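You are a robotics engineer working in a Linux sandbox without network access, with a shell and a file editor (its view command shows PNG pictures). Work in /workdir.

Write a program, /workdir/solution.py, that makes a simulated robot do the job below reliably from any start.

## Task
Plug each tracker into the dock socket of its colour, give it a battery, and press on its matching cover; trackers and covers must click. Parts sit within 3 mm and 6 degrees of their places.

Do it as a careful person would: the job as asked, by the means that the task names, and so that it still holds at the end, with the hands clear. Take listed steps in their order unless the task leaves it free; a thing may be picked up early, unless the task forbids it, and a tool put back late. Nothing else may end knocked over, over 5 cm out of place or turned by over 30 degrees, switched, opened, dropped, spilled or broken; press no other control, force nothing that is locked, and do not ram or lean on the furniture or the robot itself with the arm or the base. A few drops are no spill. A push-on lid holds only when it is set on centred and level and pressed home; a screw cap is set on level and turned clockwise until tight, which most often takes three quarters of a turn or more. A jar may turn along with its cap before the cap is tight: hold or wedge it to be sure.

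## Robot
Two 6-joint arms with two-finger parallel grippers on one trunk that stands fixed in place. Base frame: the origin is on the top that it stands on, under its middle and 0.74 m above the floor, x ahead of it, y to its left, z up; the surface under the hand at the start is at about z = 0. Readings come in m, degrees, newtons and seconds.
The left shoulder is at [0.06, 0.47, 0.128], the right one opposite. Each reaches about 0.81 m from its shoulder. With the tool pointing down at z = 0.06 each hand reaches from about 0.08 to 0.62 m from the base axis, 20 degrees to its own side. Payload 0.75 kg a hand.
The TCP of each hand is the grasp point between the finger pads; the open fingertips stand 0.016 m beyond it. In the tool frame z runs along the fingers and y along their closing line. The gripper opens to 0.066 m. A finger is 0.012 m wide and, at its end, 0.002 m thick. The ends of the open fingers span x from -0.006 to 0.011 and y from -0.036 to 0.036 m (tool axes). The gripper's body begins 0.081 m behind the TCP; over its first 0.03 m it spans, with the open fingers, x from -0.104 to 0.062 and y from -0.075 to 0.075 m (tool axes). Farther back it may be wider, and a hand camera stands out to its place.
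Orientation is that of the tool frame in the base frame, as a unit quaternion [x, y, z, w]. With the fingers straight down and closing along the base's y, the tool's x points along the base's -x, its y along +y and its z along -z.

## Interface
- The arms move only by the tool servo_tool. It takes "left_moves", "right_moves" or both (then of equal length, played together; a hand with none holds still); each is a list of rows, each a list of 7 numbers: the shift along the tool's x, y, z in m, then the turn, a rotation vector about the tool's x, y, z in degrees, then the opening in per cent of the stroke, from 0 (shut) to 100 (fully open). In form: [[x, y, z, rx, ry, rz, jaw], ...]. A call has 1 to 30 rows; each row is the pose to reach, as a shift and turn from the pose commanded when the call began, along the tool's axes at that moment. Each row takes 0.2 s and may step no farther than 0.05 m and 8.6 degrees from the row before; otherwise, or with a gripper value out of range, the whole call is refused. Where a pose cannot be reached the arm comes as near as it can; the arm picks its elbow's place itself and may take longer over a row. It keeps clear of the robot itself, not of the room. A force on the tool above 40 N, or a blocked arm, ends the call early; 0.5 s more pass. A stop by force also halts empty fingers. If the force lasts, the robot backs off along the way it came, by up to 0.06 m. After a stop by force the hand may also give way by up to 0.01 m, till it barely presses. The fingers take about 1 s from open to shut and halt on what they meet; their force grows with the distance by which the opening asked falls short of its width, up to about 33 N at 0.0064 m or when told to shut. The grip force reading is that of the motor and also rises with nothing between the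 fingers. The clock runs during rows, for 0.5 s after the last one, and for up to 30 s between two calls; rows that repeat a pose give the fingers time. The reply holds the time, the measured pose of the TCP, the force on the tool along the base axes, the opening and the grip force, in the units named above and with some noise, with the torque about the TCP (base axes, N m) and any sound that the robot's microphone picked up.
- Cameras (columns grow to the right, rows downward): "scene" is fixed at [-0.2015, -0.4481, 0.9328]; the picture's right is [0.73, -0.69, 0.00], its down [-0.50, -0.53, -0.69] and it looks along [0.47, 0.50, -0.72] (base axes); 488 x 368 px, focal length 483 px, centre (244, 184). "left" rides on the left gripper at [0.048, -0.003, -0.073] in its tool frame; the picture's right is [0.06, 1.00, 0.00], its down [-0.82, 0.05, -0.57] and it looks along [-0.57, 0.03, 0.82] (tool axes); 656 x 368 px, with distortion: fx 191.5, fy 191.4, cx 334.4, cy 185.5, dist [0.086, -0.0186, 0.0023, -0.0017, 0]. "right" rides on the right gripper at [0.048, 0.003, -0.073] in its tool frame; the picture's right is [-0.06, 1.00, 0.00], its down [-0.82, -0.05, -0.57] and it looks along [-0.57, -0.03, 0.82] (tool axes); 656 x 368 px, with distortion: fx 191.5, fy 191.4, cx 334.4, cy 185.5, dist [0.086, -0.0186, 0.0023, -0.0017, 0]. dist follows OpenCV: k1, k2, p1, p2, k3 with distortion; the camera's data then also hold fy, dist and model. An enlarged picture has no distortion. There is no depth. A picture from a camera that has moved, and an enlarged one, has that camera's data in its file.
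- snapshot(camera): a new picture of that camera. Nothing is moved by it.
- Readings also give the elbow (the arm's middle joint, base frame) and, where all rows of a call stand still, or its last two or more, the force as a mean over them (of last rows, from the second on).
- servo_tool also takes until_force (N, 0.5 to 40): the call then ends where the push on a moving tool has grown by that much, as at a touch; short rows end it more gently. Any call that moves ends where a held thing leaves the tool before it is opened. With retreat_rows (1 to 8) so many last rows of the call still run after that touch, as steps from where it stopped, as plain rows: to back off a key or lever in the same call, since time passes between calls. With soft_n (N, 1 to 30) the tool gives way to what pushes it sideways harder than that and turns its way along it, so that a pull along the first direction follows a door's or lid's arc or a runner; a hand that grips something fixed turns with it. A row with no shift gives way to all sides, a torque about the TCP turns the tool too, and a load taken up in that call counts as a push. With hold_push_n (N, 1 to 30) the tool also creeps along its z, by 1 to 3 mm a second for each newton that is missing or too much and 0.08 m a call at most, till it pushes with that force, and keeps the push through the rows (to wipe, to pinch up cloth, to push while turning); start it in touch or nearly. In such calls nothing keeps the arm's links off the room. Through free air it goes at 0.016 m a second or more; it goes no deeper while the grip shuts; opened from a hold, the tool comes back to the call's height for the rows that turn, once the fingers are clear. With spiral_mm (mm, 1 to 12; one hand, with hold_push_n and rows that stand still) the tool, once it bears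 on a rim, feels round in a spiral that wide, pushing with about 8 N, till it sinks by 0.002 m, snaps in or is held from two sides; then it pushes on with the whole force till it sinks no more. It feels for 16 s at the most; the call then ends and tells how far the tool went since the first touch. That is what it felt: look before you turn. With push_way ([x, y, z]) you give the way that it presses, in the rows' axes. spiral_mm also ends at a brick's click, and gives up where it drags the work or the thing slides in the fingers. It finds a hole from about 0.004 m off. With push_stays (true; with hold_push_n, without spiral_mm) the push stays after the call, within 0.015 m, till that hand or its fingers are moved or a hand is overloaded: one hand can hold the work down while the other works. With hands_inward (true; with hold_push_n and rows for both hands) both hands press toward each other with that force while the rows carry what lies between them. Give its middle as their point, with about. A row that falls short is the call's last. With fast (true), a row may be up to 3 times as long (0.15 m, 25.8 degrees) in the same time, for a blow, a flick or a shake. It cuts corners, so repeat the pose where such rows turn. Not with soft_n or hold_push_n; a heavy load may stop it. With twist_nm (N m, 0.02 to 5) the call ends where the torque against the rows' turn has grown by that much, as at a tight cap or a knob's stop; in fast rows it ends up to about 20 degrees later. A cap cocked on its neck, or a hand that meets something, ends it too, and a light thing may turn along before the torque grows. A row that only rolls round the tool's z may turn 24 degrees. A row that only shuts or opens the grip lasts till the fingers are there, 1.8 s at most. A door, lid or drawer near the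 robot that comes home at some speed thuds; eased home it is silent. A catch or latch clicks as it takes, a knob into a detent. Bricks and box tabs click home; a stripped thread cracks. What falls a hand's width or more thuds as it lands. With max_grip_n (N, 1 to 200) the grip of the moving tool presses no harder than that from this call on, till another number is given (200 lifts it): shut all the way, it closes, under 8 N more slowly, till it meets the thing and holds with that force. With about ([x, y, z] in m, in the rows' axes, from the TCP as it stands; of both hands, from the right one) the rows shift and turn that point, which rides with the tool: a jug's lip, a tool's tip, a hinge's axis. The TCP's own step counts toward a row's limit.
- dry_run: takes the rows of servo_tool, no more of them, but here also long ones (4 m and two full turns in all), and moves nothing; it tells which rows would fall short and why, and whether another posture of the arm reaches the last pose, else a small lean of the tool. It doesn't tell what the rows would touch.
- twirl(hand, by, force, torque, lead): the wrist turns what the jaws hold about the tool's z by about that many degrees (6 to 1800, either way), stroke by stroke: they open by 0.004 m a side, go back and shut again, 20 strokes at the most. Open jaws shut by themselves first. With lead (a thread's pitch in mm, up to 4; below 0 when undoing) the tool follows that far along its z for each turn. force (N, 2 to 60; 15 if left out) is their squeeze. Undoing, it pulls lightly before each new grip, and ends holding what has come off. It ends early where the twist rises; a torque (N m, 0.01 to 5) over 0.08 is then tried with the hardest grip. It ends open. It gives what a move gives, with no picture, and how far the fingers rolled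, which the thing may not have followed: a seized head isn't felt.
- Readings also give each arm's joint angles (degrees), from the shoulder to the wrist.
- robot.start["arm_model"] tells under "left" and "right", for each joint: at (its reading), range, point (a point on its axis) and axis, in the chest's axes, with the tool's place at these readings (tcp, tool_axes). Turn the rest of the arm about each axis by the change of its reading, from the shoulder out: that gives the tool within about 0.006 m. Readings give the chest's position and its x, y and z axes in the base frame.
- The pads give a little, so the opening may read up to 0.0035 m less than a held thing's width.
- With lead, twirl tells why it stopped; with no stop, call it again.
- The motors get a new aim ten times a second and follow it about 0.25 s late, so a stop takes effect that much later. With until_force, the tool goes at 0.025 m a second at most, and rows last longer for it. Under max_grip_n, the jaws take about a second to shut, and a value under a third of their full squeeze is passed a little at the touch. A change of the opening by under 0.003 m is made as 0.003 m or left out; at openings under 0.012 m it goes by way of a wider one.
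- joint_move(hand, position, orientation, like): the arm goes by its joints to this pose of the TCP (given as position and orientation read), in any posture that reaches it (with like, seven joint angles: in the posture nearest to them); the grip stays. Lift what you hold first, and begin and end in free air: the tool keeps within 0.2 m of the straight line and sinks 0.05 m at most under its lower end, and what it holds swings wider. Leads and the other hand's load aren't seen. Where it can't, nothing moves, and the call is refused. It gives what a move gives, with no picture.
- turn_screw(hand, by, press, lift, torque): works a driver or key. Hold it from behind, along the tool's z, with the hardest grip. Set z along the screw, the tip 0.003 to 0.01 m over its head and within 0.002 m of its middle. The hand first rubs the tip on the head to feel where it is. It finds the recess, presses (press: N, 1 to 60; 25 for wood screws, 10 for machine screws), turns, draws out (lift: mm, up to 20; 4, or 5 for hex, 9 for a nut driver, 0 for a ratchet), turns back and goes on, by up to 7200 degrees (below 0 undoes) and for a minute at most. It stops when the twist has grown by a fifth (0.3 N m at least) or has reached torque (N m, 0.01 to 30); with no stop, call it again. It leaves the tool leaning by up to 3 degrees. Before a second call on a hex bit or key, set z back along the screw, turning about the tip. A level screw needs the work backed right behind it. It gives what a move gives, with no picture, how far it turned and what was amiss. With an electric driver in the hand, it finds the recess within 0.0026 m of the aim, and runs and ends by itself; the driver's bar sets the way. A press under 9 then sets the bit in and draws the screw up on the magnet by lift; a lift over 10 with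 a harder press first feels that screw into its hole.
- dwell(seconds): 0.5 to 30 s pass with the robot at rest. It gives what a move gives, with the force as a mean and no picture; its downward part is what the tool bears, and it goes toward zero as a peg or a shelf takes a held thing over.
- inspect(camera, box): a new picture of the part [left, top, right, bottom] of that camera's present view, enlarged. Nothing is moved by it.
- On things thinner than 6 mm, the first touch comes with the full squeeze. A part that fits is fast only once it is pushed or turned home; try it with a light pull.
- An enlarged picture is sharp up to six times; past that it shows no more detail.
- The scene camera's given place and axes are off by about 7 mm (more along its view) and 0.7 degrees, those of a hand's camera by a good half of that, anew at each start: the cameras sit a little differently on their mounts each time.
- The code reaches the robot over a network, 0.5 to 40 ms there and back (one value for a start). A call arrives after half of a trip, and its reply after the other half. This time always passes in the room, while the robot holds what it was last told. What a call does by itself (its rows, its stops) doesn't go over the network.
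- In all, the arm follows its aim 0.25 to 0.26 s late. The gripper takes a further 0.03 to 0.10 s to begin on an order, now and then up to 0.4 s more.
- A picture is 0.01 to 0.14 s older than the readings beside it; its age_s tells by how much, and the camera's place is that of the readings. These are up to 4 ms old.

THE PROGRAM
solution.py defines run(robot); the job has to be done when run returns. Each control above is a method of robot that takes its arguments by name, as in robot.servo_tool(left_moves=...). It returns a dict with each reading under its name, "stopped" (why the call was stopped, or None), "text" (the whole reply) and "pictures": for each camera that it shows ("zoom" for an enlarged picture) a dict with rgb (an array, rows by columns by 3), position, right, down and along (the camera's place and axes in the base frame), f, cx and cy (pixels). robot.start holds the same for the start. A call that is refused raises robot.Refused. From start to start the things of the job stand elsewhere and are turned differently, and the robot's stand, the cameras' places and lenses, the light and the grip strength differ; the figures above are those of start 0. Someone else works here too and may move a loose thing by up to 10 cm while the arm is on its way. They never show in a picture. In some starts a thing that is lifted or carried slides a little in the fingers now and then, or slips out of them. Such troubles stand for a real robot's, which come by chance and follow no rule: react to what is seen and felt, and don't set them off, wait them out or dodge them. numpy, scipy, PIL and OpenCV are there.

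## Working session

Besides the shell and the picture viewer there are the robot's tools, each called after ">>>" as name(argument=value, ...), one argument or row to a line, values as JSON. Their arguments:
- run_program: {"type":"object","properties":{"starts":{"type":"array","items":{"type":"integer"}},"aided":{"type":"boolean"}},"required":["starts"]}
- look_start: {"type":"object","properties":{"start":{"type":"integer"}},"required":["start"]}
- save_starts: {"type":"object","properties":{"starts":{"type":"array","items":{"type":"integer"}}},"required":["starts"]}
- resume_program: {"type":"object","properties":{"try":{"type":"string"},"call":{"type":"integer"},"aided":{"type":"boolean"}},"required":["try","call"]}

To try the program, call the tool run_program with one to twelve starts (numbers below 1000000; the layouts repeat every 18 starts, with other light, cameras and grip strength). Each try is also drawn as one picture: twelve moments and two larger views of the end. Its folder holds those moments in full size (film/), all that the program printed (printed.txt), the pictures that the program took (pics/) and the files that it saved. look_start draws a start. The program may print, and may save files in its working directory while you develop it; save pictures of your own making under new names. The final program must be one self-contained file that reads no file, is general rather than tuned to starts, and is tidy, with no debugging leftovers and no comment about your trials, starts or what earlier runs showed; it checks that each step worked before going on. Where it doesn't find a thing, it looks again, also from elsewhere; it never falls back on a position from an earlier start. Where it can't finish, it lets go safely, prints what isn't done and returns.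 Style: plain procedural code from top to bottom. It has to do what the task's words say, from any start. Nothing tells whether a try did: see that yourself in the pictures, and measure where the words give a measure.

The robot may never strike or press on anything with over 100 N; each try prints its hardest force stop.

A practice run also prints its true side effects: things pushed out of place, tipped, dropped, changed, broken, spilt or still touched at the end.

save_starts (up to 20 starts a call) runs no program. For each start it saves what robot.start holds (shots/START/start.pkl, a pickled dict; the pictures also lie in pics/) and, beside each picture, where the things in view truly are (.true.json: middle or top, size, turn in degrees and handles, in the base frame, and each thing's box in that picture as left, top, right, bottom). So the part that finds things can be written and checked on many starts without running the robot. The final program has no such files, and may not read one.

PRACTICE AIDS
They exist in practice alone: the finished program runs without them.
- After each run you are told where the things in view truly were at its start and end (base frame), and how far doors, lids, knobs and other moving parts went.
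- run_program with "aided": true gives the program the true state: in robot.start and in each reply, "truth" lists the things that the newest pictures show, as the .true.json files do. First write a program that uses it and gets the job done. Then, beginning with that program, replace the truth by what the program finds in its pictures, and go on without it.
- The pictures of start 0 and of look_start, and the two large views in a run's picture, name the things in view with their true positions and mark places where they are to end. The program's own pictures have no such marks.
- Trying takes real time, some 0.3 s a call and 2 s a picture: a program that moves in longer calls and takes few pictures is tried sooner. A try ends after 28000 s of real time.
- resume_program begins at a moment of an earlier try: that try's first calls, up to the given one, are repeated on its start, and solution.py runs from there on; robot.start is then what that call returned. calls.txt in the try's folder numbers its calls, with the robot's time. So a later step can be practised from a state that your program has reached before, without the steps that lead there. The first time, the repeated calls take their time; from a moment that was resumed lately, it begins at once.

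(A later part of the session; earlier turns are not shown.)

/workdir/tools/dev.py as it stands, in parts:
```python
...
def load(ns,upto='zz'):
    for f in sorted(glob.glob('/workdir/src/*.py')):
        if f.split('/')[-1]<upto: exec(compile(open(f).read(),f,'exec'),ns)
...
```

```bash
cd /workdir; cat src/c_vision.py; cat src/d_kin.py
```

```text
# ---------------------------------------------------------------- pictures

def soft(x):
    return 1.0 / (1.0 + np.exp(-np.clip(x, -30, 30)))


def likeness(rgb, paint):
    """How well colours (last axis) agree with a paint, from 0 to 1."""
    rgb = rgb + 6.0
    u, v = np.log(rgb[..., 1] / rgb[..., 0]), np.log(rgb[..., 1] / rgb[..., 2])
    bright = rgb.max(-1)
    if paint == "green":
        return soft((u + v - 0.85) / 0.05) * soft((u - 0.35) / 0.04) * soft((v - 0.2) / 0.04) * soft((bright - 36) / 3)
    if paint == "blue":
        return soft((u - v - 0.52) / 0.05) * soft((-v - 0.17) / 0.03) * soft((bright - 40) / 3)
    if paint == "orange":
        return soft((-u - 0.27 - 0.085 * v) / 0.025) * soft((v - 0.36) / 0.05) * soft((bright - 50) / 4)
    if paint == "yellow":
        return soft((u + 0.27 + 0.085 * v) / 0.025) * soft((0.08 - u) / 0.04) * soft((v - 0.62) / 0.06) * soft((bright - 60) / 4)
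    plain = soft((0.62 - np.abs(u) - np.abs(v)) / 0.06)
    if paint == "dark":
        return soft((88 - bright) / 7) * np.maximum(plain, soft((40 - bright) / 4))
    if paint == "grey":
        return plain * soft((0.06 - v) / 0.025) * soft((bright - 50) / 5)
    return plain * soft((bright - 55) / 6)


def view_of(picture):
    axes = np.column_stack([picture["right"], picture["down"], picture["along"]])
    return {"T": pose(picture["position"], Rotation.from_matrix(axes).as_matrix()), "f": picture["f"],
            "middle": np.array([picture["cx"], picture["cy"]]) - 0.5,
            "rgb": cv2.GaussianBlur(picture["rgb"].astype(np.float32), (0, 0), 0.7), "fingers": []}


def project(view, points):
    p = (np.asarray(points) - view["T"][:3, 3]) @ view["T"][:3, :3]
    return view["middle"] + view["f"] * p[..., :2] / np.maximum(p[..., 2:], 0.005)


def rays_of(view, pixels):
    flat = (np.asarray(pixels) - view["middle"]) / view["f"]
    return np.concatenate([flat, np.ones_like(flat[..., :1])], -1) @ view["T"][:3, :3].T


def on_level(view, pixels, z):
    """Where the rays through these pixels meet the level z."""
    rays = rays_of(view, pixels)
    return view["T"][:3, 3] + rays * (z - view["T"][2, 3]) / np.minimum(rays[..., 2:], -0.02)


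def inside(view, pixels, margin=0):
    rows, columns = view["rgb"].shape[:2]
    return ((pixels >= margin) & (pixels <= np.array([columns, rows]) - 1 - margin)).all(-1)


def colours_at(view, pixels):
    pixels = pixels.astype(np.float32)
    return cv2.remap(view["rgb"], pixels[..., 0], pixels[..., 1], cv2.INTER_LINEAR, borderMode=cv2.BORDER_REPLICATE)


def pixel_size(view, T):
    return max(float((T[:3, 3] - view["T"][:3, 3]) @ view["T"][:3, 2]), 0.04) / view["f"]


def visible_edges(view, T, solids, others):
    """Points on the model's visible edges, with their normal in the picture and the paints on both sides."""
    edges = np.vstack([s["edges"] for s in solids])
    sizes = np.linalg.norm(edges[:, 1] - edges[:, 0], axis=1)
    step = max(2.0 * pixel_size(view, T), sizes.sum() / 1500)
    counts = (sizes / step).astype(int)
    edge = np.repeat(np.arange(len(edges)), counts)
    share = (np.arange(counts.sum()) - np.repeat(np.cumsum(counts) - counts, counts) + 1.0) / (counts[edge] + 1.0)
    way = (edges[:, 1] - edges[:, 0])[edge]
    local = edges[edge, 0] + way * share[:, None]
    depth = apply(inverse(view["T"]) @ T, local)[:, 2]
    pixels = project(view, apply(T, local))
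    along = project(view, apply(T, local + way / sizes[edge, None] * step)) - pixels
    stride = np.linalg.norm(along, axis=1)
    keep = inside(view, pixels, 3) & (depth > 0.02) & (stride > 0.25 * step * view["f"] / np.maximum(depth, 0.02))
    local, pixels, depth, edge, share = local[keep], pixels[keep], depth[keep], edge[keep], share[keep]
    normal = along[keep][:, ::-1] * [1, -1] / stride[keep, None]
    bodies = [(T, solids)] + list(others) + view["fingers"]
    paints = np.array([s["paint"] for _, group in bodies for s in group] + ["other"])
    sides = []
    for offset in (-0.1, 0.1, -2.0, 2.0):
        sides.append(first_hit(bodies, view["T"][:3, 3], rays_of(view, pixels + offset * normal)))
    (a, face_a, depth_a), (b, face_b, depth_b) = sides[:2]
    slack = 0.0004 + 1.2 * depth / view["f"]
    own_a = (a >= 0) & (a < len(solids)) & (np.abs(depth_a - depth) < slack)
    own_b = (b >= 0) & (b < len(solids)) & (np.abs(depth_b - depth) < slack)
    keep = (own_a | own_b) & (np.minimum(depth_a, depth_b) > depth - slack) & ((a != b) | (face_a != face_b))
    paint_a, paint_b = paints[sides[2][0]], paints[sides[3][0]]
    keep &= (paint_a != "hidden") & (paint_b != "hidden")
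    keep &= (paint_a == paints[a]) & (paint_b == paints[b]) | (paint_a == paint_b)
    keep &= (paint_a != paint_b) | np.isin(paint_a, COLOURS) & (a == b) & (paint_a == paints[a])
    keep &= np.isin(paint_a, COLOURS + ("yellow",)) | np.isin(paint_b, COLOURS + ("yellow",)) \
        | own_a & (paint_a != "plain") | own_b & (paint_b != "plain")
    return {"local": local[keep], "pixels": pixels[keep], "normal": normal[keep], "edge": edge[keep],
            "share": share[keep], "a": paint_a[keep], "b": paint_b[keep]}


def side_likeness(own, facing, paint, facing_paint):
    """How well the colours on one side of an edge fit the paint that the model has there."""
    if paint not in ("other", "plain"):
        return likeness(own, paint)
    if facing_paint == "dark":
        return soft((own.max(-1) - facing.max(-1) - 14) / 4)
    if facing_paint == "grey":
        return soft((np.log((own[..., 1] + 6) / (own[..., 2] + 6) * (facing[..., 2] + 6) / (facing[..., 1] + 6)) - 0.07) / 0.02)
    if facing_paint == "light":
        return soft((np.abs(own - facing).max(-1) - 18) / 4)
    return 1.0 - likeness(own, facing_paint)


def find_edges(view, points, reach):
    """Seeks each edge point along its normal; gives the offsets in pixels and how sure each one is."""
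    reach = int(np.ceil(reach))
    steps = np.arange(-reach - 3, reach + 4)
    line = points["pixels"][:, None] + steps[None, :, None] * points["normal"][:, None]
    profile = colours_at(view, line)
    slope = np.linalg.norm(profile[:, 2:] - profile[:, :-2], axis=-1) / 2
    before, middle, after = slope[:, 1:-3], slope[:, 2:-2], slope[:, 3:-1]
    rgb_a, rgb_b = profile[:, 1:-5], profile[:, 5:-1]
    score = (middle >= before) * (middle > after) * inside(view, line[:, 3:-3], 2) * middle / (middle + 4.0)
    for a, b in set(zip(points["a"], points["b"])):
        rows = (points["a"] == a) & (points["b"] == b)
        score[rows] *= side_likeness(rgb_a[rows], rgb_b[rows], a, b) * side_likeness(rgb_b[rows], rgb_a[rows], b, a)
        if a == b:
            score[rows] *= soft((np.abs(profile[rows, :-6] - profile[rows, 6:]).max(-1) - 12) / 3)
    best = (score * np.exp(-0.5 * (steps[3:-3] / (1.2 * reach)) ** 2)).argmax(1)
    pick = np.arange(len(best)), best
    bend = np.minimum(before[pick] - 2 * middle[pick] + after[pick], -1e-6)
    return steps[3:-3][best] + np.clip(0.5 * (before[pick] - after[pick]) / bend, -0.5, 0.5), score[pick]


def fit(view, guess, solids, others=(), reach=0.006, slack=(0.02, 10.0), start=None):
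    """Moves a model until its edges lie on those of the picture.

    slack tells how far the pose may be from the guess (m and degrees, one number or three each).
    Gives the pose, the share of the edges that agree and their number.
    """
    T = (guess if start is None else start).copy()
    stiffness = np.concatenate([1 / np.broadcast_to(slack[0], 3), 1 / np.radians(np.broadcast_to(slack[1], 3))])
    size = pixel_size(view, T)
    width = float(np.clip(reach / size, 3, 45))
    final = max(2.0, 0.0005 / size)
    widths = [max(width * 0.62 ** k, final) for k in range(2 + int(np.log(max(width / final, 1)) / 0.47))]
    agree, count = 0.0, 0
    for width in widths[:1] + widths + [final]:
        points = visible_edges(view, T, solids, others)
        count = len(points["local"])
        if count < 12:
            return T, 0.0, 0
        offset, sure = find_edges(view, points, width)
        target = points["pixels"] + offset[:, None] * points["normal"]
        trust = np.where(sure > 0.2, sure, 0) * np.where(points["a"] == points["b"], 0.3, 1.0)
        for _ in range(4):
            world = apply(T, points["local"])
            miss = ((target - project(view, world)) * points["normal"]).sum(1)
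            p = apply(inverse(view["T"]), world)
            n = points["normal"]
            g = np.column_stack([n, -(n * p[:, :2]).sum(1) / p[:, 2]]) * view["f"] / p[:, 2:] @ view["T"][:3, :3].T
            J = np.hstack([g, np.cross(world - T[:3, 3], g)])
            noise = max(0.3 * width, 0.5)
            weight = trust / (1 + (miss / noise) ** 2) ** 2 / noise ** 2 * min(1.0, 100 / count)
            back = np.concatenate([guess[:3, 3] - T[:3, 3], np.radians(turn_of(guess[:3, :3] @ T[:3, :3].T))])
            step = np.linalg.solve((J.T * weight) @ J + np.diag(stiffness ** 2), J.T @ (weight * miss) + stiffness ** 2 * back)
            T = pose(T[:3, 3] + step[:3], turn(np.degrees(step[3:])) @ T[:3, :3])
        outline = points["a"] != points["b"]
        agree = float(((trust > 0) & (np.abs(miss) < 0.7 * final))[outline].mean()) if outline.any() else 0.0
    return T, agree, count


# ---------------------------------------------------------------- kinematics

def learn_arm(robot, hand):
    """Takes the arm's measures from the robot's own description."""
    model = robot.start["arm_model"][hand]
    points = np.array(model["point"])
    upper = points[3] - points[1]
    heading = np.radians(model["at"][0]) * model["axis"][0][2]
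    outward = upper[0] * np.cos(heading) + upper[1] * np.sin(heading)
    return {"sign": model["axis"][0][2], "shoulder": points[1] + robot.start["chest position"],
            "upper": length(upper), "bend": np.degrees(np.arctan2(outward, upper[2])) - model["at"][1],
            "fore": length(points[5] - points[3]), "hand": length(np.array(model["tcp"]) - points[5]),
            "range": np.array(model["range"])[[0, 1, 3, 4, 5, 6]],
            "offsets": np.zeros(6), "mount": np.eye(4), "jaw": 100.0, "held": None}


def axis_turns(axis, degrees):
    c, s = np.cos(np.radians(degrees)), np.sin(np.radians(degrees))
    R = np.zeros(np.shape(degrees) + (3, 3))
    i, j = (axis + 1) % 3, (axis + 2) % 3
    R[..., axis, axis] = 1
    R[..., i, i], R[..., i, j], R[..., j, i], R[..., j, j] = c, -s, s, c
    return R


def forward(hand, q):
    """Tool poses of joint angles (degrees); takes stacks as well."""
    arm, q = ARMS[hand], np.asarray(q, float)
    waist = axis_turns(2, arm["sign"] * q[..., 0])
    upper = waist @ axis_turns(1, q[..., 1] + arm["bend"])
    fore = waist @ axis_turns(1, q[..., 1] + q[..., 2])
    R = fore @ axis_turns(2, arm["sign"] * q[..., 3]) @ axis_turns(1, q[..., 4]) @ axis_turns(2, arm["sign"] * q[..., 5])
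    T = np.zeros(q.shape[:-1] + (4, 4))
    T[..., :3, :3], T[..., 3, 3] = R, 1
    T[..., :3, 3] = arm["shoulder"] + arm["upper"] * upper[..., 2] + arm["fore"] * fore[..., 2] + arm["hand"] * R[..., 2]
    return T


def joints(hand, T):
    """Joint angles of tool poses, elbow up; out of reach, the arm is stretched."""
    arm = ARMS[hand]
    wrist = T[..., :3, 3] - arm["hand"] * T[..., :3, 2] - arm["shoulder"]
    out, up = np.hypot(wrist[..., 0], wrist[..., 1]), wrist[..., 2]
    span, a, b = np.hypot(out, up), arm["upper"], arm["fore"]
    waist = np.degrees(np.arctan2(wrist[..., 1], wrist[..., 0]))
    upper = np.arctan2(out, up) - np.arccos(np.clip((a * a + span * span - b * b) / (2 * a * span), -1, 1))
    fore = np.degrees(np.arctan2(out - a * np.sin(upper), up - a * np.cos(upper)))
    M = np.swapaxes(axis_turns(2, waist) @ axis_turns(1, fore), -1, -2) @ T[..., :3, :3]
    shoulder = np.degrees(upper) - arm["bend"]
    return np.stack([arm["sign"] * waist, shoulder, fore - shoulder,
                     arm["sign"] * np.degrees(np.arctan2(M[..., 1, 2], M[..., 0, 2])),
                     np.degrees(np.arccos(np.clip(M[..., 2, 2], -1, 1))),
                     arm["sign"] * np.degrees(np.arctan2(M[..., 2, 1], -M[..., 2, 0]))], -1)
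```

```bash
cd /workdir; cat tools/dev.py tools/draw.py tools/calib.py exp/base.py; ls runs shots/0 shots/0/pics
```

```text
import glob,pickle,numpy as np,cv2,sys
np.set_printoptions(precision=3,suppress=True,linewidth=200)
def load(ns,upto='zz'):
    for f in sorted(glob.glob('/workdir/src/*.py')):
        if f.split('/')[-1]<upto: exec(compile(open(f).read(),f,'exec'),ns)
def pics(run):
    L=pickle.load(open(f'/workdir/runs/{run}/log.pkl','rb'));o={}
    for tag,r,c in L:
        if isinstance(r.get('pictures'),dict) and r['pictures'] and tag not in('mv','jm','start','dw'):
            o[tag]=(list(r['pictures'].values())[0],c)
    return o
def draw(view,fits,path=None,scale=1):
    im=np.clip(view['rgb'],0,255).astype(np.uint8)[:,:,::-1].copy()
    if scale!=1: im=cv2.resize(im,None,fx=scale,fy=scale,interpolation=cv2.INTER_CUBIC)
    for T,solids,others in fits:
        p=visible_edges(view,T,solids,others)
        if len(p['local'])==0: continue
        off,sure=find_edges(view,p,max(2,0.0005/pixel_size(view,T)))
        for u,o,s in zip(p['pixels'],off,sure):
            q=np.round((u+0.5)*scale-0.5).astype(int)
            cv2.circle(im,(int(q[0]),int(q[1])),1,(255,255,255) if s>0.2 and abs(o)<1.4 else (255,0,255),-1)
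    if path: cv2.imwrite(path,im)
    return im
def sheet(ims,path,cols=3,scale=1):
    h=max(i.shape[0] for i in ims); w=max(i.shape[1] for i in ims)
    M=np.zeros(((len(ims)+cols-1)//cols*h,cols*w,3),np.uint8)
    for k,i in enumerate(ims): M[k//cols*h:k//cols*h+i.shape[0],k%cols*w:k%cols*w+i.shape[1]]=i
    if scale!=1: M=cv2.resize(M,None,fx=scale,fy=scale,interpolation=cv2.INTER_AREA)
    cv2.imwrite(path,M)
from scipy.optimize import least_squares
def calibrate(make,par,free,data,rounds=4,reach=0.002):
    """data: list of [view,T,others,key]; make(par,key)->solids"""
    for it in range(rounds):
        C=[]
        for d in data:
            so=make(par,d[3]);d[1],ag,n=fit(d[0],d[1],so,d[2],reach=reach if it==0 else reach/2)
            p=visible_edges(d[0],d[1],so,d[2]);off,sure=find_edges(d[0],p,max(2,(reach if it<2 else reach/3)/pixel_size(d[0],d[1])))
            k=(sure>0.25)&(p['a']!=p['b']);C.append((p['edge'][k],p['share'][k],(p['pixels']+off[:,None]*p['normal'])[k],p['normal'][k],ag,n))
        def unpack(x):
            q=dict(par);q.update(zip(free,x[:len(free)]))
            Ts=[pose(d[1][:3,3]+x[len(free)+6*i:len(free)+6*i+3]*MM,turn(x[len(free)+6*i+3:len(free)+6*i+6])@d[1][:3,:3]) for i,d in enumerate(data)]
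            return q,Ts
        def res(x):
            q,Ts=unpack(x);o=[];cache={}
            for d,T,c in zip(data,Ts,C):
                if d[3] not in cache: cache[d[3]]=np.vstack([s['edges'] for s in make(q,d[3])])
                E=cache[d[3]][c[0]];L=E[:,0]+(E[:,1]-E[:,0])*c[1][:,None]
                o.append(((c[2]-project(d[0],apply(T,L)))*c[3]).sum(1))
            return np.concatenate(o+[0.05*x[len(free):],0.1*(x[:len(free)]-x0[:len(free)])])
        x0=np.concatenate([[par[k] for k in free],np.zeros(6*len(data))])
        r=least_squares(res,x0,loss='cauchy',f_scale=1.0,max_nfev=12)
        par,Ts=unpack(r.x)
        for d,T in zip(data,Ts): d[1]=T
        print({k:round(float(par[k]),2) for k in free},'med',np.median(np.abs(r.fun)).round(2),[round(c[4],2) for c in C])
    return par
def read(r,h): return pose(r[h+'_position'],Rotation.from_quat(r[h+'_orientation']).as_matrix())
def fingers(w,paint='hidden',g=0.0):
    o=[]
    for s in (1,-1):
        y=w*500-0.1
        def sec(x0,x1,y0,y1,z): return [(x0+3.3-g,s*(y+y0-g),z),(x1+3.3+g,s*(y+y0-g),z),(x1+3.3+g,s*(y+y1+g),z),(x0+3.3-g,s*(y+y1+g),z)]
        o.append(solid(sec(-5,5,0,1.6,16+g),sec(-23.8,15.6,5.3,24.5,-36),paint))
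        o.append(solid(sec(-24,23,5.3,50,-36),sec(-32,26,8,50,-70),'hidden'))
    return o
def hview(P,k,h='left',off=(0.0046,0.0028,0.0015)):
    p,r=P[k];v=view_of(p);T=read(r,h);v['T']=T@pose(-np.array(off))@inverse(T)@v['T'];v['fingers']=[(T,fingers(r[h+'_width'],g=0.6))];v['tcp']=T;v['r']=r
    return v
import numpy as np, cv2, pickle, time
from scipy.spatial.transform import Rotation as Rot
LOG=[]
S={}
def T_of(p,R):
    T=np.eye(4);T[:3,:3]=R;T[:3,3]=p;return T
def read(r,h):
    return T_of(r[h+'_position'],Rot.from_quat(r[h+'_orientation']).as_matrix())
def down(p,yaw=0,pitch=0,roll=0):
    R=Rot.from_euler('z',yaw,degrees=True).as_matrix()@np.diag([-1.,1,-1])@Rot.from_euler('yx',[pitch,roll],degrees=True).as_matrix()
    return T_of(p,R)
def note(r,tag):
    S['r']=r
    LOG.append((tag,{k:v for k,v in r.items()},{h:S[h].copy() for h in ('left','right') if h in S}))
    return r
def report(h,tag=''):
    T=read(S['r'],h);C=S[h]
    print(tag,'t',S['r']['t'],'cmd',C[:3,3].round(4),'err mm',((T[:3,3]-C[:3,3])*1000).round(1),'deg',np.degrees(Rot.from_matrix(T[:3,:3]@C[:3,:3].T).as_rotvec()).round(2),'F',S['r'][h+'_force'],'w',S['r'][h+'_width'],S['r']['stopped'])
def jm(robot,h,T):
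    S[h]=T.copy()
    r=note(robot.joint_move(hand=h,position=T[:3,3].tolist(),orientation=Rot.from_matrix(T[:3,:3]).as_quat().tolist()),'jm')
    report(h,'jm');return r
def mv(robot,h,T,jaw=None,step=0.03,ang=7,hold=0,**kw):
    if jaw is not None: S[h+'jaw']=jaw
    jaw=S.get(h+'jaw',100)
    D=np.linalg.inv(S[h])@T
    rv=np.degrees(Rot.from_matrix(D[:3,:3]).as_rotvec())
    n=max(1,int(np.ceil(max(np.linalg.norm(D[:3,3])/step,np.linalg.norm(rv)/ang))))
    rows=[[*(D[:3,3]*k/n),*(rv*k/n),jaw] for k in range(1,n+1)]
    rows+=rows[-1:]*hold
    rows=[[float(x) for x in r] for r in rows]
    S[h]=T.copy()
    r=note(robot.servo_tool(**{h+'_moves':rows},**kw),'mv')
    report(h,'mv');return r
def snap(robot,c,tag):
    r=robot.snapshot(camera=c);LOG.append((tag,r,S['r']));cv2.imwrite(tag+'.png',r['pictures'][c]['rgb'][:,:,::-1]);return r['pictures'][c]
def zoom(robot,c,box,tag):
    r=robot.inspect(camera=c,box=[int(x) for x in box]);LOG.append((tag,r,S['r']));cv2.imwrite(tag+'.png',r['pictures']['zoom']['rgb'][:,:,::-1]);return r['pictures']['zoom']
def save():
    pickle.dump(LOG,open('log.pkl','wb'))
def proj(p,X):
    v=np.asarray(X)-p['position'];x=v@p['right']/(v@p['along']);y=v@p['down']/(v@p['along'])
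    if 'dist' in p:
        r2=x*x+y*y;k=1+p['dist'][0]*r2+p['dist'][1]*r2*r2;x*=k;y*=k
    return np.array([p['cx']+p['f']*x,p['cy']+p['f']*y])
runs:
002_start1
003_start0
004_start0
005_start0
006_start0
007_start0
008_start0

shots/0:
pics
start.pkl

shots/0/pics:
000_left.json
000_left.png
000_left.true.json
000_right.json
000_right.png
000_right.true.json
000_scene.json
000_scene.png
000_scene.true.json
```

View /workdir/start0/pics/000_scene.png

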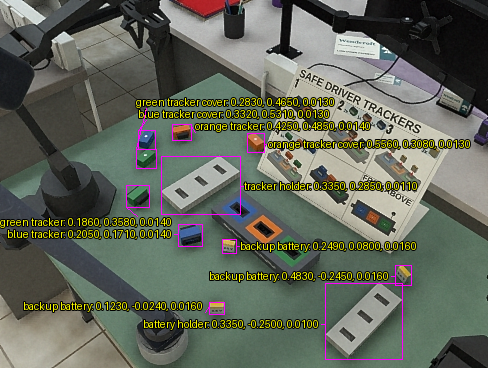

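```bash
cd /workdir; cat shots/0/pics/000_scene.true.json | python3 -c "
import json,sys
d=json.load(sys.stdin)
print(json.dumps(d)[:3000])"; ls view pics; cat solution.py | tail -40
```

```text
{"time_s": 0.0, "things": [{"name": "backup battery", "centre": [0.123, -0.024, 0.016], "size": [0.03, 0.012, 0.032], "yaw": 138.0, "tilt": 0, "foot_top_z": [0.0, 0.032], "box": [209, 302, 224, 314]}, {"name": "backup battery", "centre": [0.249, 0.08, 0.016], "size": [0.03, 0.012, 0.032], "yaw": -56.0, "tilt": 0, "foot_top_z": [0.0, 0.032], "box": [222, 239, 236, 253]}, {"name": "backup battery", "centre": [0.483, -0.245, 0.016], "size": [0.03, 0.012, 0.032], "yaw": -105.0, "tilt": 0, "foot_top_z": [0.0, 0.032], "box": [395, 265, 411, 285]}, {"name": "blue tracker", "centre": [0.205, 0.171, 0.014], "size": [0.05, 0.028, 0.042], "yaw": -24.0, "tilt": 90, "foot_top_z": [0.0, 0.028], "box": [178, 224, 202, 246]}, {"name": "blue tracker cover", "centre": [0.332, 0.531, 0.013], "size": [0.05, 0.028, 0.025], "yaw": 31.0, "tilt": 0, "foot_top_z": [0.0, 0.025], "box": [138, 130, 155, 149]}, {"name": "orange tracker", "centre": [0.425, 0.485, 0.014], "size": [0.05, 0.028, 0.042], "yaw": 156.0, "tilt": 90, "foot_top_z": [0.0, 0.028], "box": [172, 124, 191, 140]}, {"name": "orange tracker cover", "centre": [0.556, 0.308, 0.013], "size": [0.05, 0.028, 0.025], "yaw": 81.0, "tilt": 0, "foot_top_z": [0.0, 0.025], "box": [247, 133, 264, 152]}, {"name": "green tracker", "centre": [0.186, 0.358, 0.014], "size": [0.05, 0.028, 0.042], "yaw": -170.0, "tilt": 90, "foot_top_z": [0.0, 0.028], "box": [126, 185, 149, 207]}, {"name": "green tracker cover", "centre": [0.283, 0.465, 0.013], "size": [0.05, 0.028, 0.025], "yaw": 12.0, "tilt": 0, "foot_top_z": [0.0, 0.025], "box": [136, 149, 156, 168]}, {"name":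 "battery holder", "centre": [0.335, -0.25, 0.01], "size": [0.06, 0.18, 0.02], "yaw": -90.0, "tilt": 0, "foot_top_z": [0.0, 0.02], "box": [325, 283, 402, 359]}, {"name": "tracker holder", "centre": [0.335, 0.285, 0.011], "size": [0.085, 0.2, 0.022], "yaw": -90.0, "tilt": 0, "foot_top_z": [0.0, 0.022], "box": [161, 156, 240, 214]}]}
pics:

view:
a.png
b.png
m0.png
m1.png
m2.png
def jm(robot,h,T):
    S[h]=T.copy()
    r=note(robot.joint_move(hand=h,position=T[:3,3].tolist(),orientation=Rot.from_matrix(T[:3,:3]).as_quat().tolist()),'jm')
    report(h,'jm');return r
def mv(robot,h,T,jaw=None,step=0.03,ang=7,hold=0,**kw):
    if jaw is not None: S[h+'jaw']=jaw
    jaw=S.get(h+'jaw',100)
    D=np.linalg.inv(S[h])@T
    rv=np.degrees(Rot.from_matrix(D[:3,:3]).as_rotvec())
    n=max(1,int(np.ceil(max(np.linalg.norm(D[:3,3])/step,np.linalg.norm(rv)/ang))))
    rows=[[*(D[:3,3]*k/n),*(rv*k/n),jaw] for k in range(1,n+1)]
    rows+=rows[-1:]*hold
    rows=[[float(x) for x in r] for r in rows]
    S[h]=T.copy()
    r=note(robot.servo_tool(**{h+'_moves':rows},**kw),'mv')
    report(h,'mv');return r
def snap(robot,c,tag):
    r=robot.snapshot(camera=c);LOG.append((tag,r,S['r']));cv2.imwrite(tag+'.png',r['pictures'][c]['rgb'][:,:,::-1]);return r['pictures'][c]
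def zoom(robot,c,box,tag):
    r=robot.inspect(camera=c,box=[int(x) for x in box]);LOG.append((tag,r,S['r']));cv2.imwrite(tag+'.png',r['pictures']['zoom']['rgb'][:,:,::-1]);return r['pictures']['zoom']
def save():
    pickle.dump(LOG,open('log.pkl','wb'))
def proj(p,X):
    v=np.asarray(X)-p['position'];x=v@p['right']/(v@p['along']);y=v@p['down']/(v@p['along'])
    if 'dist' in p:
        r2=x*x+y*y;k=1+p['dist'][0]*r2+p['dist'][1]*r2*r2;x*=k;y*=k
    return np.array([p['cx']+p['f']*x,p['cy']+p['f']*y])
def run(robot):
    np.set_printoptions(precision=2,suppress=True,linewidth=200)
    note(robot.start,'start')
    for h in('left','right'):
        ARMS[h]=learn_arm(robot,h);print(ARMS[h],joints(h,read(robot.start,h)),robot.start[h+'_joint angles'])
    h='left'
    jm(robot,h,down([0.33,0.1,0.2]));mv(robot,h,down([0.33,0.1,0.13]))
    q0=joints(h,S[h]);out=[]
    for j,st in((1,.4),(2,.3),(4,.25),(0,.2),(3,.3)):
        q=q0.copy()
        for d in [1]*4+[-1]*12+[1]*8:
            q[j]+=d*st;mv(robot,h,forward(h,q));m=joints(h,read(S['r'],h));out.append([j,q[j]-q0[j],*(m-q0),*S['r'][h+'_force']])
    pickle.dump(out,open('out.pkl','wb'))
```

```bash
cd /workdir; python3 -c "
import pickle,numpy as np
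np.set_printoptions(precision=5,suppress=True,linewidth=200)
L=pickle.load(open('runs/008_start0/log.pkl','rb'))
print(L[3][1]['text'])
print({k:v for k,v in L[0][1]['pictures']['left'].items() if k!='rgb'})
for t,r,c in L[2:76:1]: print(r['left_position'],r['left_joint angles'],r['left_force'],((np.array(r['left_position'])-c['left'][:3,3])*1000).round(1))
"
```

```text
Traceback (most recent call last):
  File "<string>", line 4, in <module>
    L=pickle.load(open('runs/008_start0/log.pkl','rb'))
                  ~~~~^^^^^^^^^^^^^^^^^^^^^^^^^^^^^^^^
FileNotFoundError: [Errno 2] No such file or directory: 'runs/008_start0/log.pkl'
```

```bash
cd /workdir; ls runs/008_start0 runs/005_start0 | head -80; python3 -c "
import pickle,numpy as np
np.set_printoptions(precision=5,suppress=True,linewidth=200)
L=pickle.load(open('runs/005_start0/log.pkl','rb'))
for t,r,c in L[1:6]: print(t,r['text'],r.keys())
print({k:v for k,v in L[0][1]['pictures']['left'].items() if k!='rgb'})
np.set_printoptions(precision=2,suppress=True,linewidth=200)
print(np.array(pickle.load(open('runs/008_start0/out.pkl','rb')))[::1][:72])
"; sed -n 5,30p runs/008_start0/printed.txt
```

```text
runs/005_start0:
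calls.txt
d0.png
d1.png
d10.png
d11.png
d12.png
d13.png
d14.png
d15.png
d16.png
d17.png
d2.png
d3.png
d4.png
d5.png
d6.png
d7.png
d8.png
d9.png
f0.png
f100.png
f20.png
f40.png
f50.png
f60.png
f80.png
film
film.png
fz0.png
fz100.png
fz20.png
fz40.png
fz50.png
fz60.png
fz80.png
g0.png
g1.png
g2.png
g3.png
log.pkl
pics
printed.txt
solution.py

runs/008_start0:
calls.txt
film
film.png
out.pkl
pics
printed.txt
solution.py
jm t: 1.7
left_position: [0.2509, 0.2514, 0.1514]
left_orientation: [-0.001, 1.0, 0.002, 0.002]
left_force: [2.6, -0.5, 7.2]
left_moment: [0.28, 0.22, -0.01]
left_width: 0.0659
left_finger_force: 0.0
left_joint angles: [49.0, -10.9, 0.0, 116.9, -0.2, 74.0, 49.2]
left_elbow: [0.0609, 0.4678, 0.434]
right_position: [0.3958, -0.4692, 0.2047]
right_orientation: [0.002, 1.0, 0.001, -0.005]
right_force: [-4.0, 0.2, -3.7]
right_moment: [-0.02, -0.44, 0.0]
right_width: 0.0659
right_finger_force: 0.1
right_joint angles: [0.1, -3.9, 0.0, 99.0, 0.1, 85.5, 0.2]
right_elbow: [0.0991, -0.4701, 0.4309]
chest position: [-0.0, -0.0, 0.128]
chest axes: [[1.0, 0.0, 0.0], [0.0, 1.0, 0.0], [0.0, 0.0, 1.0]] dict_keys(['stopped', 'text', 't', 'left_position', 'left_orientation', 'left_force', 'left_moment', 'left_width', 'left_finger_force', 'left_joint angles', 'left_elbow', 'right_position', 'right_orientation', 'right_force', 'right_moment', 'right_width', 'right_finger_force', 'right_joint angles', 'right_elbow', 'chest position', 'chest axes', 'truth', 'pictures'])
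jm t: 3.0
left_position: [0.2501, 0.2511, 0.1505]
left_orientation: [-0.001, 1.0, 0.002, 0.002]
left_force: [1.3, -0.5, 7.0]
left_moment: [0.28, 0.23, -0.03]
left_width: 0.0659
left_finger_force: 0.0
left_joint angles: [49.2, -10.8, 0.0, 117.0, -0.2, 73.9, 49.3]
left_elbow: [0.0609, 0.4678, 0.434]
right_position: [0.351, -0.302, 0.1975]
right_orientation: [0.002, 1.0, -0.003, -0.003]
right_force: [3.1, 0.9, 6.2]
right_moment: [-0.27, 0.33, 0.06]
right_width: 0.0659
right_finger_force: 0.0
right_joint angles: [30.1, -3.8, 0.0, 100.2, 0.0, 84.0, 30.2]
right_elbow: [0.0941, -0.45, 0.4309]
chest position: [-0.0, -0.0, 0.128]
chest axes: [[1.0, 0.0, 0.0], [0.0, 1.0, 0.0], [0.0, 0.0, 1.0]] dict_keys(['stopped', 'text', 't', 'left_position', 'left_orientation', 'left_force', 'left_moment', 'left_width', 'left_finger_force', 'left_joint angles', 'left_elbow', 'right_position', 'right_orientation', 'right_force', 'right_moment', 'right_width', 'right_finger_force', 'right_joint angles', 'right_elbow', 'chest position', 'chest axes', 'truth', 'pictures'])
mv t: 6.8
left_position: [0.249, 0.2506, 0.1482]
left_orientation: [0.82, 0.573, -0.001, -0.003]
left_force: [0.9, -0.3, 3.2]
left_moment: [0.04, 0.12, 0.05]
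left_width: 0.0659
left_finger_force: 0.0
left_joint angles: [49.2, -10.6, 0.0, 117.2, 0.0, 73.7, -61.0]
left_elbow: [0.062, 0.467, 0.4339]
right_position: [0.3506, -0.3012, 0.1969]
right_orientation: [0.001, 1.0, -0.003, -0.003]
right_force: [1.8, -0.6, 4.5]
right_moment: [-0.2, 0.29, 0.02]
right_width: 0.0659
right_finger_force: 0.0
right_joint angles: [30.2, -3.7, 0.0, 100.4, 0.0, 84.0, 30.3]
right_elbow: [0.0941, -0.45, 0.4309]
left joints allow a turn about the tool's z of: [110.0, -230.0]
chest position: [-0.0, -0.0, 0.128]
chest axes: [[1.0, 0.0, 0.0], [0.0, 1.0, 0.0], [0.0, 0.0, 1.0]] dict_keys(['stopped', 'text', 't', 'left_position', 'left_orientation', 'left_force', 'left_moment', 'left_width', 'left_finger_force', 'left_joint angles', 'left_elbow', 'right_position', 'right_orientation', 'right_force', 'right_moment', 'right_width', 'right_finger_force', 'right_joint angles', 'right_elbow', "left joints allow a turn about the tool's z of", 'chest position', 'chest axes', 'truth', 'pictures'])
mv t: 8.1
left_position: [0.2489, 0.2507, 0.148]
left_orientation: [0.915, 0.403, -0.001, -0.003]
left_force: [-0.5, -0.4, 3.7]
left_moment: [0.03, 0.15, 0.04]
left_width: 0.0659
left_finger_force: 0.0
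left_joint angles: [49.2, -10.6, 0.0, 117.3, 0.0, 73.7, -83.4]
left_elbow: [0.062, 0.467, 0.4339]
right_position: [0.3505, -0.3011, 0.1967]
right_orientation: [0.001, 1.0, -0.003, -0.004]
right_force: [1.4, 0.7, 4.1]
right_moment: [-0.18, 0.24, 0.02]
right_width: 0.0659
right_finger_force: 0.1
right_joint angles: [30.2, -3.7, 0.0, 100.4, 0.0, 83.9, 30.3]
right_elbow: [0.0941, -0.45, 0.4309]
left joints allow a turn about the tool's z of: [90.0, -250.0]
chest position: [-0.0, -0.0, 0.128]
chest axes: [[1.0, 0.0, 0.0], [0.0, 1.0, 0.0], [0.0, 0.0, 1.0]] dict_keys(['stopped', 'text', 't', 'left_position', 'left_orientation', 'left_force', 'left_moment', 'left_width', 'left_finger_force', 'left_joint angles', 'left_elbow', 'right_position', 'right_orientation', 'right_force', 'right_moment', 'right_width', 'right_finger_force', 'right_joint angles', 'right_elbow', "left joints allow a turn about the tool's z of", 'chest position', 'chest axes', 'truth', 'pictures'])
g0 2.87 times; it has an f, cx and cy of its own dict_keys(['stopped', 'text', '2.87 times; it has an f, cx and cy of its own', 'truth', 'pictures'])
{'position': array([0.3033, 0.4702, 0.3968]), 'right': array([-0.0599,  0.9982,  0.0013]), 'down': array([0.8207, 0.0485, 0.5693]), 'along': array([ 0.5682,  0.0352, -0.8221]), 'f': 191.5, 'cx': 334.4, 'cy': 185.5, 'fy': 191.4, 'dist': array([ 0.086 , -0.0186,  0.0023, -0.0017,  0.    ]), 'model': 'radial', 'age_s': 0.128}
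[[  1.     0.4   -0.16   0.36   0.3    0.01  -0.09  -0.05   1.2   -2.2    5.3 ]
 [  1.     0.8   -0.09   0.66   0.51  -0.11  -0.26  -0.07   2.    -1.     5.1 ]
 [  1.     1.2   -0.08   1.31   0.41  -0.1   -0.24  -0.06   0.5    1.8    5.2 ]
 [  1.     1.6   -0.06   1.87   0.29  -0.09  -0.1    0.08  -5.4    7.8   -1.3 ]
 [  1.     1.2   -0.04   1.78   0.44  -0.04   0.16   0.09  -3.6    3.8    0.1 ]
 [  1.     0.8   -0.05   1.82   0.38  -0.04   0.19   0.07  -3.4    4.7   -1.1 ]
 [  1.     0.4   -0.04   1.76   0.45  -0.06   0.01   0.08   3.2   -3.9    1.2 ]
 [  1.     0.    -0.05   1.84   0.31  -0.04   0.24   0.07  -4.8    6.1   -6.3 ]
 [  1.    -0.4   -0.04   1.72   0.46  -0.06   0.05   0.09   2.1   -2.8   -5.2 ]
 [  1.    -0.8   -0.01   1.73   0.35  -0.06   0.14   0.12   8.1   -8.1   -3.4 ]
 [  1.    -1.2   -0.1    1.22   0.36   0.09   0.04  -0.     8.3  -10.1   -1.8 ]
 [  1.    -1.6   -0.07   1.22   0.31   0.02   0.19   0.04  -0.5    1.1   -9.3 ]
 [  1.    -2.    -0.06   0.68   0.29   0.02   0.18   0.05   2.6   -2.    -7.6 ]
 [  1.    -2.4   -0.05   0.12   0.39   0.01   0.07   0.07   4.5   -5.6   -4.3 ]
 [  1.    -2.8   -0.03  -0.26   0.27   0.03   0.15   0.08   7.4   -8.6   -2.9 ]
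 [  1.    -3.2   -0.07  -0.4    0.19   0.03   0.37   0.16   1.9   -0.3   -8.4 ]
 [  1.    -2.8   -0.05  -0.43   0.17   0.     0.27   0.18   9.   -10.8   -0.1 ]
 [  1.    -2.4   -0.01  -0.53   0.28  -0.05  -0.07   0.23   8.   -10.9    1.  ]
 [  1.    -2.    -0.03  -0.48   0.19   0.02  -0.12   0.19   5.5   -7.7    1.2 ]
 [  1.    -1.6   -0.02  -0.56   0.28  -0.05  -0.04   0.11  -4.3    5.1   -3.3 ]
 [  1.    -1.2   -0.02  -0.56   0.28  -0.05  -0.04   0.11   1.    -1.1    3.  ]
 [  1.    -0.8    0.02  -0.36   0.19  -0.09   0.1    0.15  -8.6   12.7   -2.8 ]
 [  1.    -0.4    0.    -0.22   0.24  -0.09  -0.09   0.13  -1.3    2.5    3.8 ]
 [  1.     0.     0.01   0.23   0.24  -0.11  -0.13   0.14  -2.7    3.6    1.6 ]
 [  2.     0.3   -0.01   0.22   0.34  -0.11  -0.21   0.13   1.3    0.7    3.8 ]
 [  2.     0.6    0.01   0.26   0.8   -0.1   -0.15   0.14   3.    -5.7    5.6 ]
 [  2.     0.9    0.05   0.32   0.98  -0.21  -0.03   0.21  -1.4    5.     1.1 ]
 [  2.     1.2    0.01   0.29   1.34  -0.1   -0.14   0.14   3.7   -5.3    4.8 ]
 [  2.     0.9   -0.01   0.34   1.39  -0.07  -0.09   0.12  -5.8    9.4   -0.8 ]
 [  2.     0.6   -0.01   0.34   1.32   0.09  -0.03   0.09 -10.5   14.    -3.1 ]
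 [  2.     0.3    0.07   0.44   0.68  -0.02   0.29   0.19  -8.8   14.7   -4.1 ]
 [  2.     0.     0.07   0.55   0.33  -0.17   0.13   0.21  -3.6    4.5    1.2 ]
 [  2.    -0.3    0.02   0.57  -0.12  -0.06   0.22   0.15 -10.6   15.7   -5.5 ]
 [  2.    -0.6    0.05   0.54  -0.19   0.08   0.14   0.15 -10.    15.2   -4.9 ]
 [  2.    -0.9    0.06   0.64  -0.4   -0.09   0.26   0.07  -5.9    8.4   -1.3 ]
 [  2.    -1.2    0.07   0.56  -0.62  -0.07   0.15   0.19 -10.5   14.9   -4.8 ]
 [  2.    -1.5    0.05   0.56  -0.82   0.04   0.     0.04  -5.5    7.    -0.3 ]
 [  2.    -1.8    0.07   0.59  -1.26  -0.01   0.09   0.07 -11.9   13.8   -5.1 ]
 [  2.    -2.1    0.01   0.65  -1.58   0.03   0.1    0.11  -9.    14.7   -4.3 ]
 [  2.    -2.4    0.03   0.59  -1.69   0.08   0.02   0.13  -9.6   13.1   -3.9 ]
 [  2.    -2.1    0.01   0.65  -1.81   0.08   0.08   0.11  -8.7   12.6   -4.5 ]
 [  2.    -1.8    0.02   0.6   -1.72   0.05  -0.12   0.12   3.9   -4.8    4.8 ]
 [  2.    -1.5    0.03   0.67  -1.45   0.03  -0.05   0.14   4.4   -5.3    6.5 ]
 [  2.    -1.2    0.04   0.66  -1.37   0.03  -0.11   0.14   3.8   -3.1    4.9 ]
 [  2.    -0.9    0.02   0.63  -1.12  -0.01  -0.08   0.14  -1.5    2.1    1.9 ]
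 [  2.    -0.6    0.05   0.64  -0.83  -0.05  -0.14   0.17   3.1   -2.3    5.1 ]
 [  2.    -0.3    0.03   0.62  -0.5    0.    -0.12   0.14   2.2   -3.7    4.4 ]
 [  2.     0.     0.04   0.68  -0.4   -0.04  -0.03   0.16   0.4   -0.5    3.1 ]
 [  4.     0.25  -0.01   0.62   0.01   0.01  -0.06   0.11   4.5   -5.2    4.5 ]
 [  4.     0.5    0.04   0.73  -0.09  -0.05   0.6    0.16  -4.2    6.    -1.2 ]
 [  4.     0.75   0.03   0.69  -0.01  -0.05   0.56   0.16   1.7   -3.7    3.7 ]
 [  4.     1.     0.01   0.74   0.06  -0.03   0.6    0.13   4.9   -5.8    3.6 ]
 [  4.     0.75   0.02   0.69   0.16  -0.03   0.55   0.14   0.2    0.7    0.3 ]
 [  4.     0.5    0.04   0.68   0.22  -0.07   0.75   0.17  -4.2    6.3   -0.6 ]
 [  4.     0.25   0.08   0.72   0.1   -0.02   0.58   0.2    2.    -2.9    4.  ]
 [  4.     0.     0.05   0.7    0.14   0.04   0.46   0.16  -4.4    6.6   -0.5 ]
 [  4.    -0.25   0.11   0.71   0.11  -0.05   0.42   0.23  -5.4    7.2    0.1 ]
 [  4.    -0.5    0.02   0.81  -0.02   0.01  -0.22   0.14   3.    -3.6    3.7 ]
 [  4.    -0.75   0.02   0.81  -0.02   0.01  -0.22   0.14   0.3   -1.2    3.  ]
 [  4.    -1.     0.05   0.8    0.07  -0.11  -0.53   0.18  -3.4    4.4    0.5 ]
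 [  4.    -1.25   0.04   0.72   0.21   0.    -0.92   0.15  -2.4    2.5    1.8 ]
 [  4.    -1.5    0.02   0.71   0.21   0.07  -1.02   0.12  -8.8    9.9   -2.6 ]
 [  4.    -1.75   0.01   0.75   0.14  -0.05  -1.21   0.13  -2.5    4.2    1.1 ]
 [  4.    -2.     0.06   0.8    0.04  -0.01  -1.41   0.18  -2.5    3.4    1.6 ]
 [  4.    -1.75   0.06   0.8    0.04  -0.01  -1.41   0.18  -2.5    2.4    1.5 ]
 [  4.    -1.5    0.06   0.83   0.01  -0.03  -1.57   0.18   3.1   -4.7    4.1 ]
 [  4.    -1.25   0.09   0.81   0.09  -0.1   -1.53   0.23  -0.7    1.1    0.3 ]
 [  4.    -1.     0.05   0.83   0.07  -0.05  -1.22   0.18  -1.9    2.1   -0.1 ]
 [  4.    -0.75   0.04   0.8    0.14   0.    -0.93   0.15  -2.4    3.8   -1.5 ]
 [  4.    -0.5    0.01   0.88   0.03  -0.02  -0.5    0.13  -2.6    2.8    0.3 ]
 [  4.    -0.25   0.02   0.86   0.08  -0.02  -0.53   0.13   3.    -2.5    3.4 ]
 [  4.     0.     0.08   0.86   0.09  -0.09  -0.45   0.21   2.2   -1.6    1.6 ]]
       [-105.,  126.],
       [-175.,  175.]]), 'offsets': array([0., 0., 0., 0., 0., 0.]), 'mount': array([[1., 0., 0., 0.],
       [0., 1., 0., 0.],
       [0., 0., 1., 0.],
       [0., 0., 0., 1.]]), 'jaw': 100.0, 'held': None} [ -0.49 -10.08  82.82  -0.12 107.72  -0.53] [-0.5, -10.1, 0.0, 82.8, -0.1, 107.7, -0.5]
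{'sign': 1.0, 'shoulder': array([ 0.06, -0.47,  0.13]), 'upper': 0.3059218854544408, 'bend': np.float64(11.221962413014017), 'fore': 0.30002656549045786, 'hand': 0.19971024009799798, 'range': array([[-175.,  175.],
       [-104.,   70.],
       [   2.,  178.],
       [-175.,  175.],
       [-105.,  126.],
       [-175.,  175.]]), 'offsets': array([0., 0., 0., 0., 0., 0.]), 'mount': array([[1., 0., 0., 0.],
       [0., 1., 0., 0.],
       [0., 0., 1., 0.],
       [0., 0., 0., 1.]]), 'jaw': 100.0, 'held': None} [ 0.07 -3.92 99.11  0.12 85.27  0.29] [0.1, -3.9, 0.0, 99.0, 0.1, 85.4, 0.2]
```

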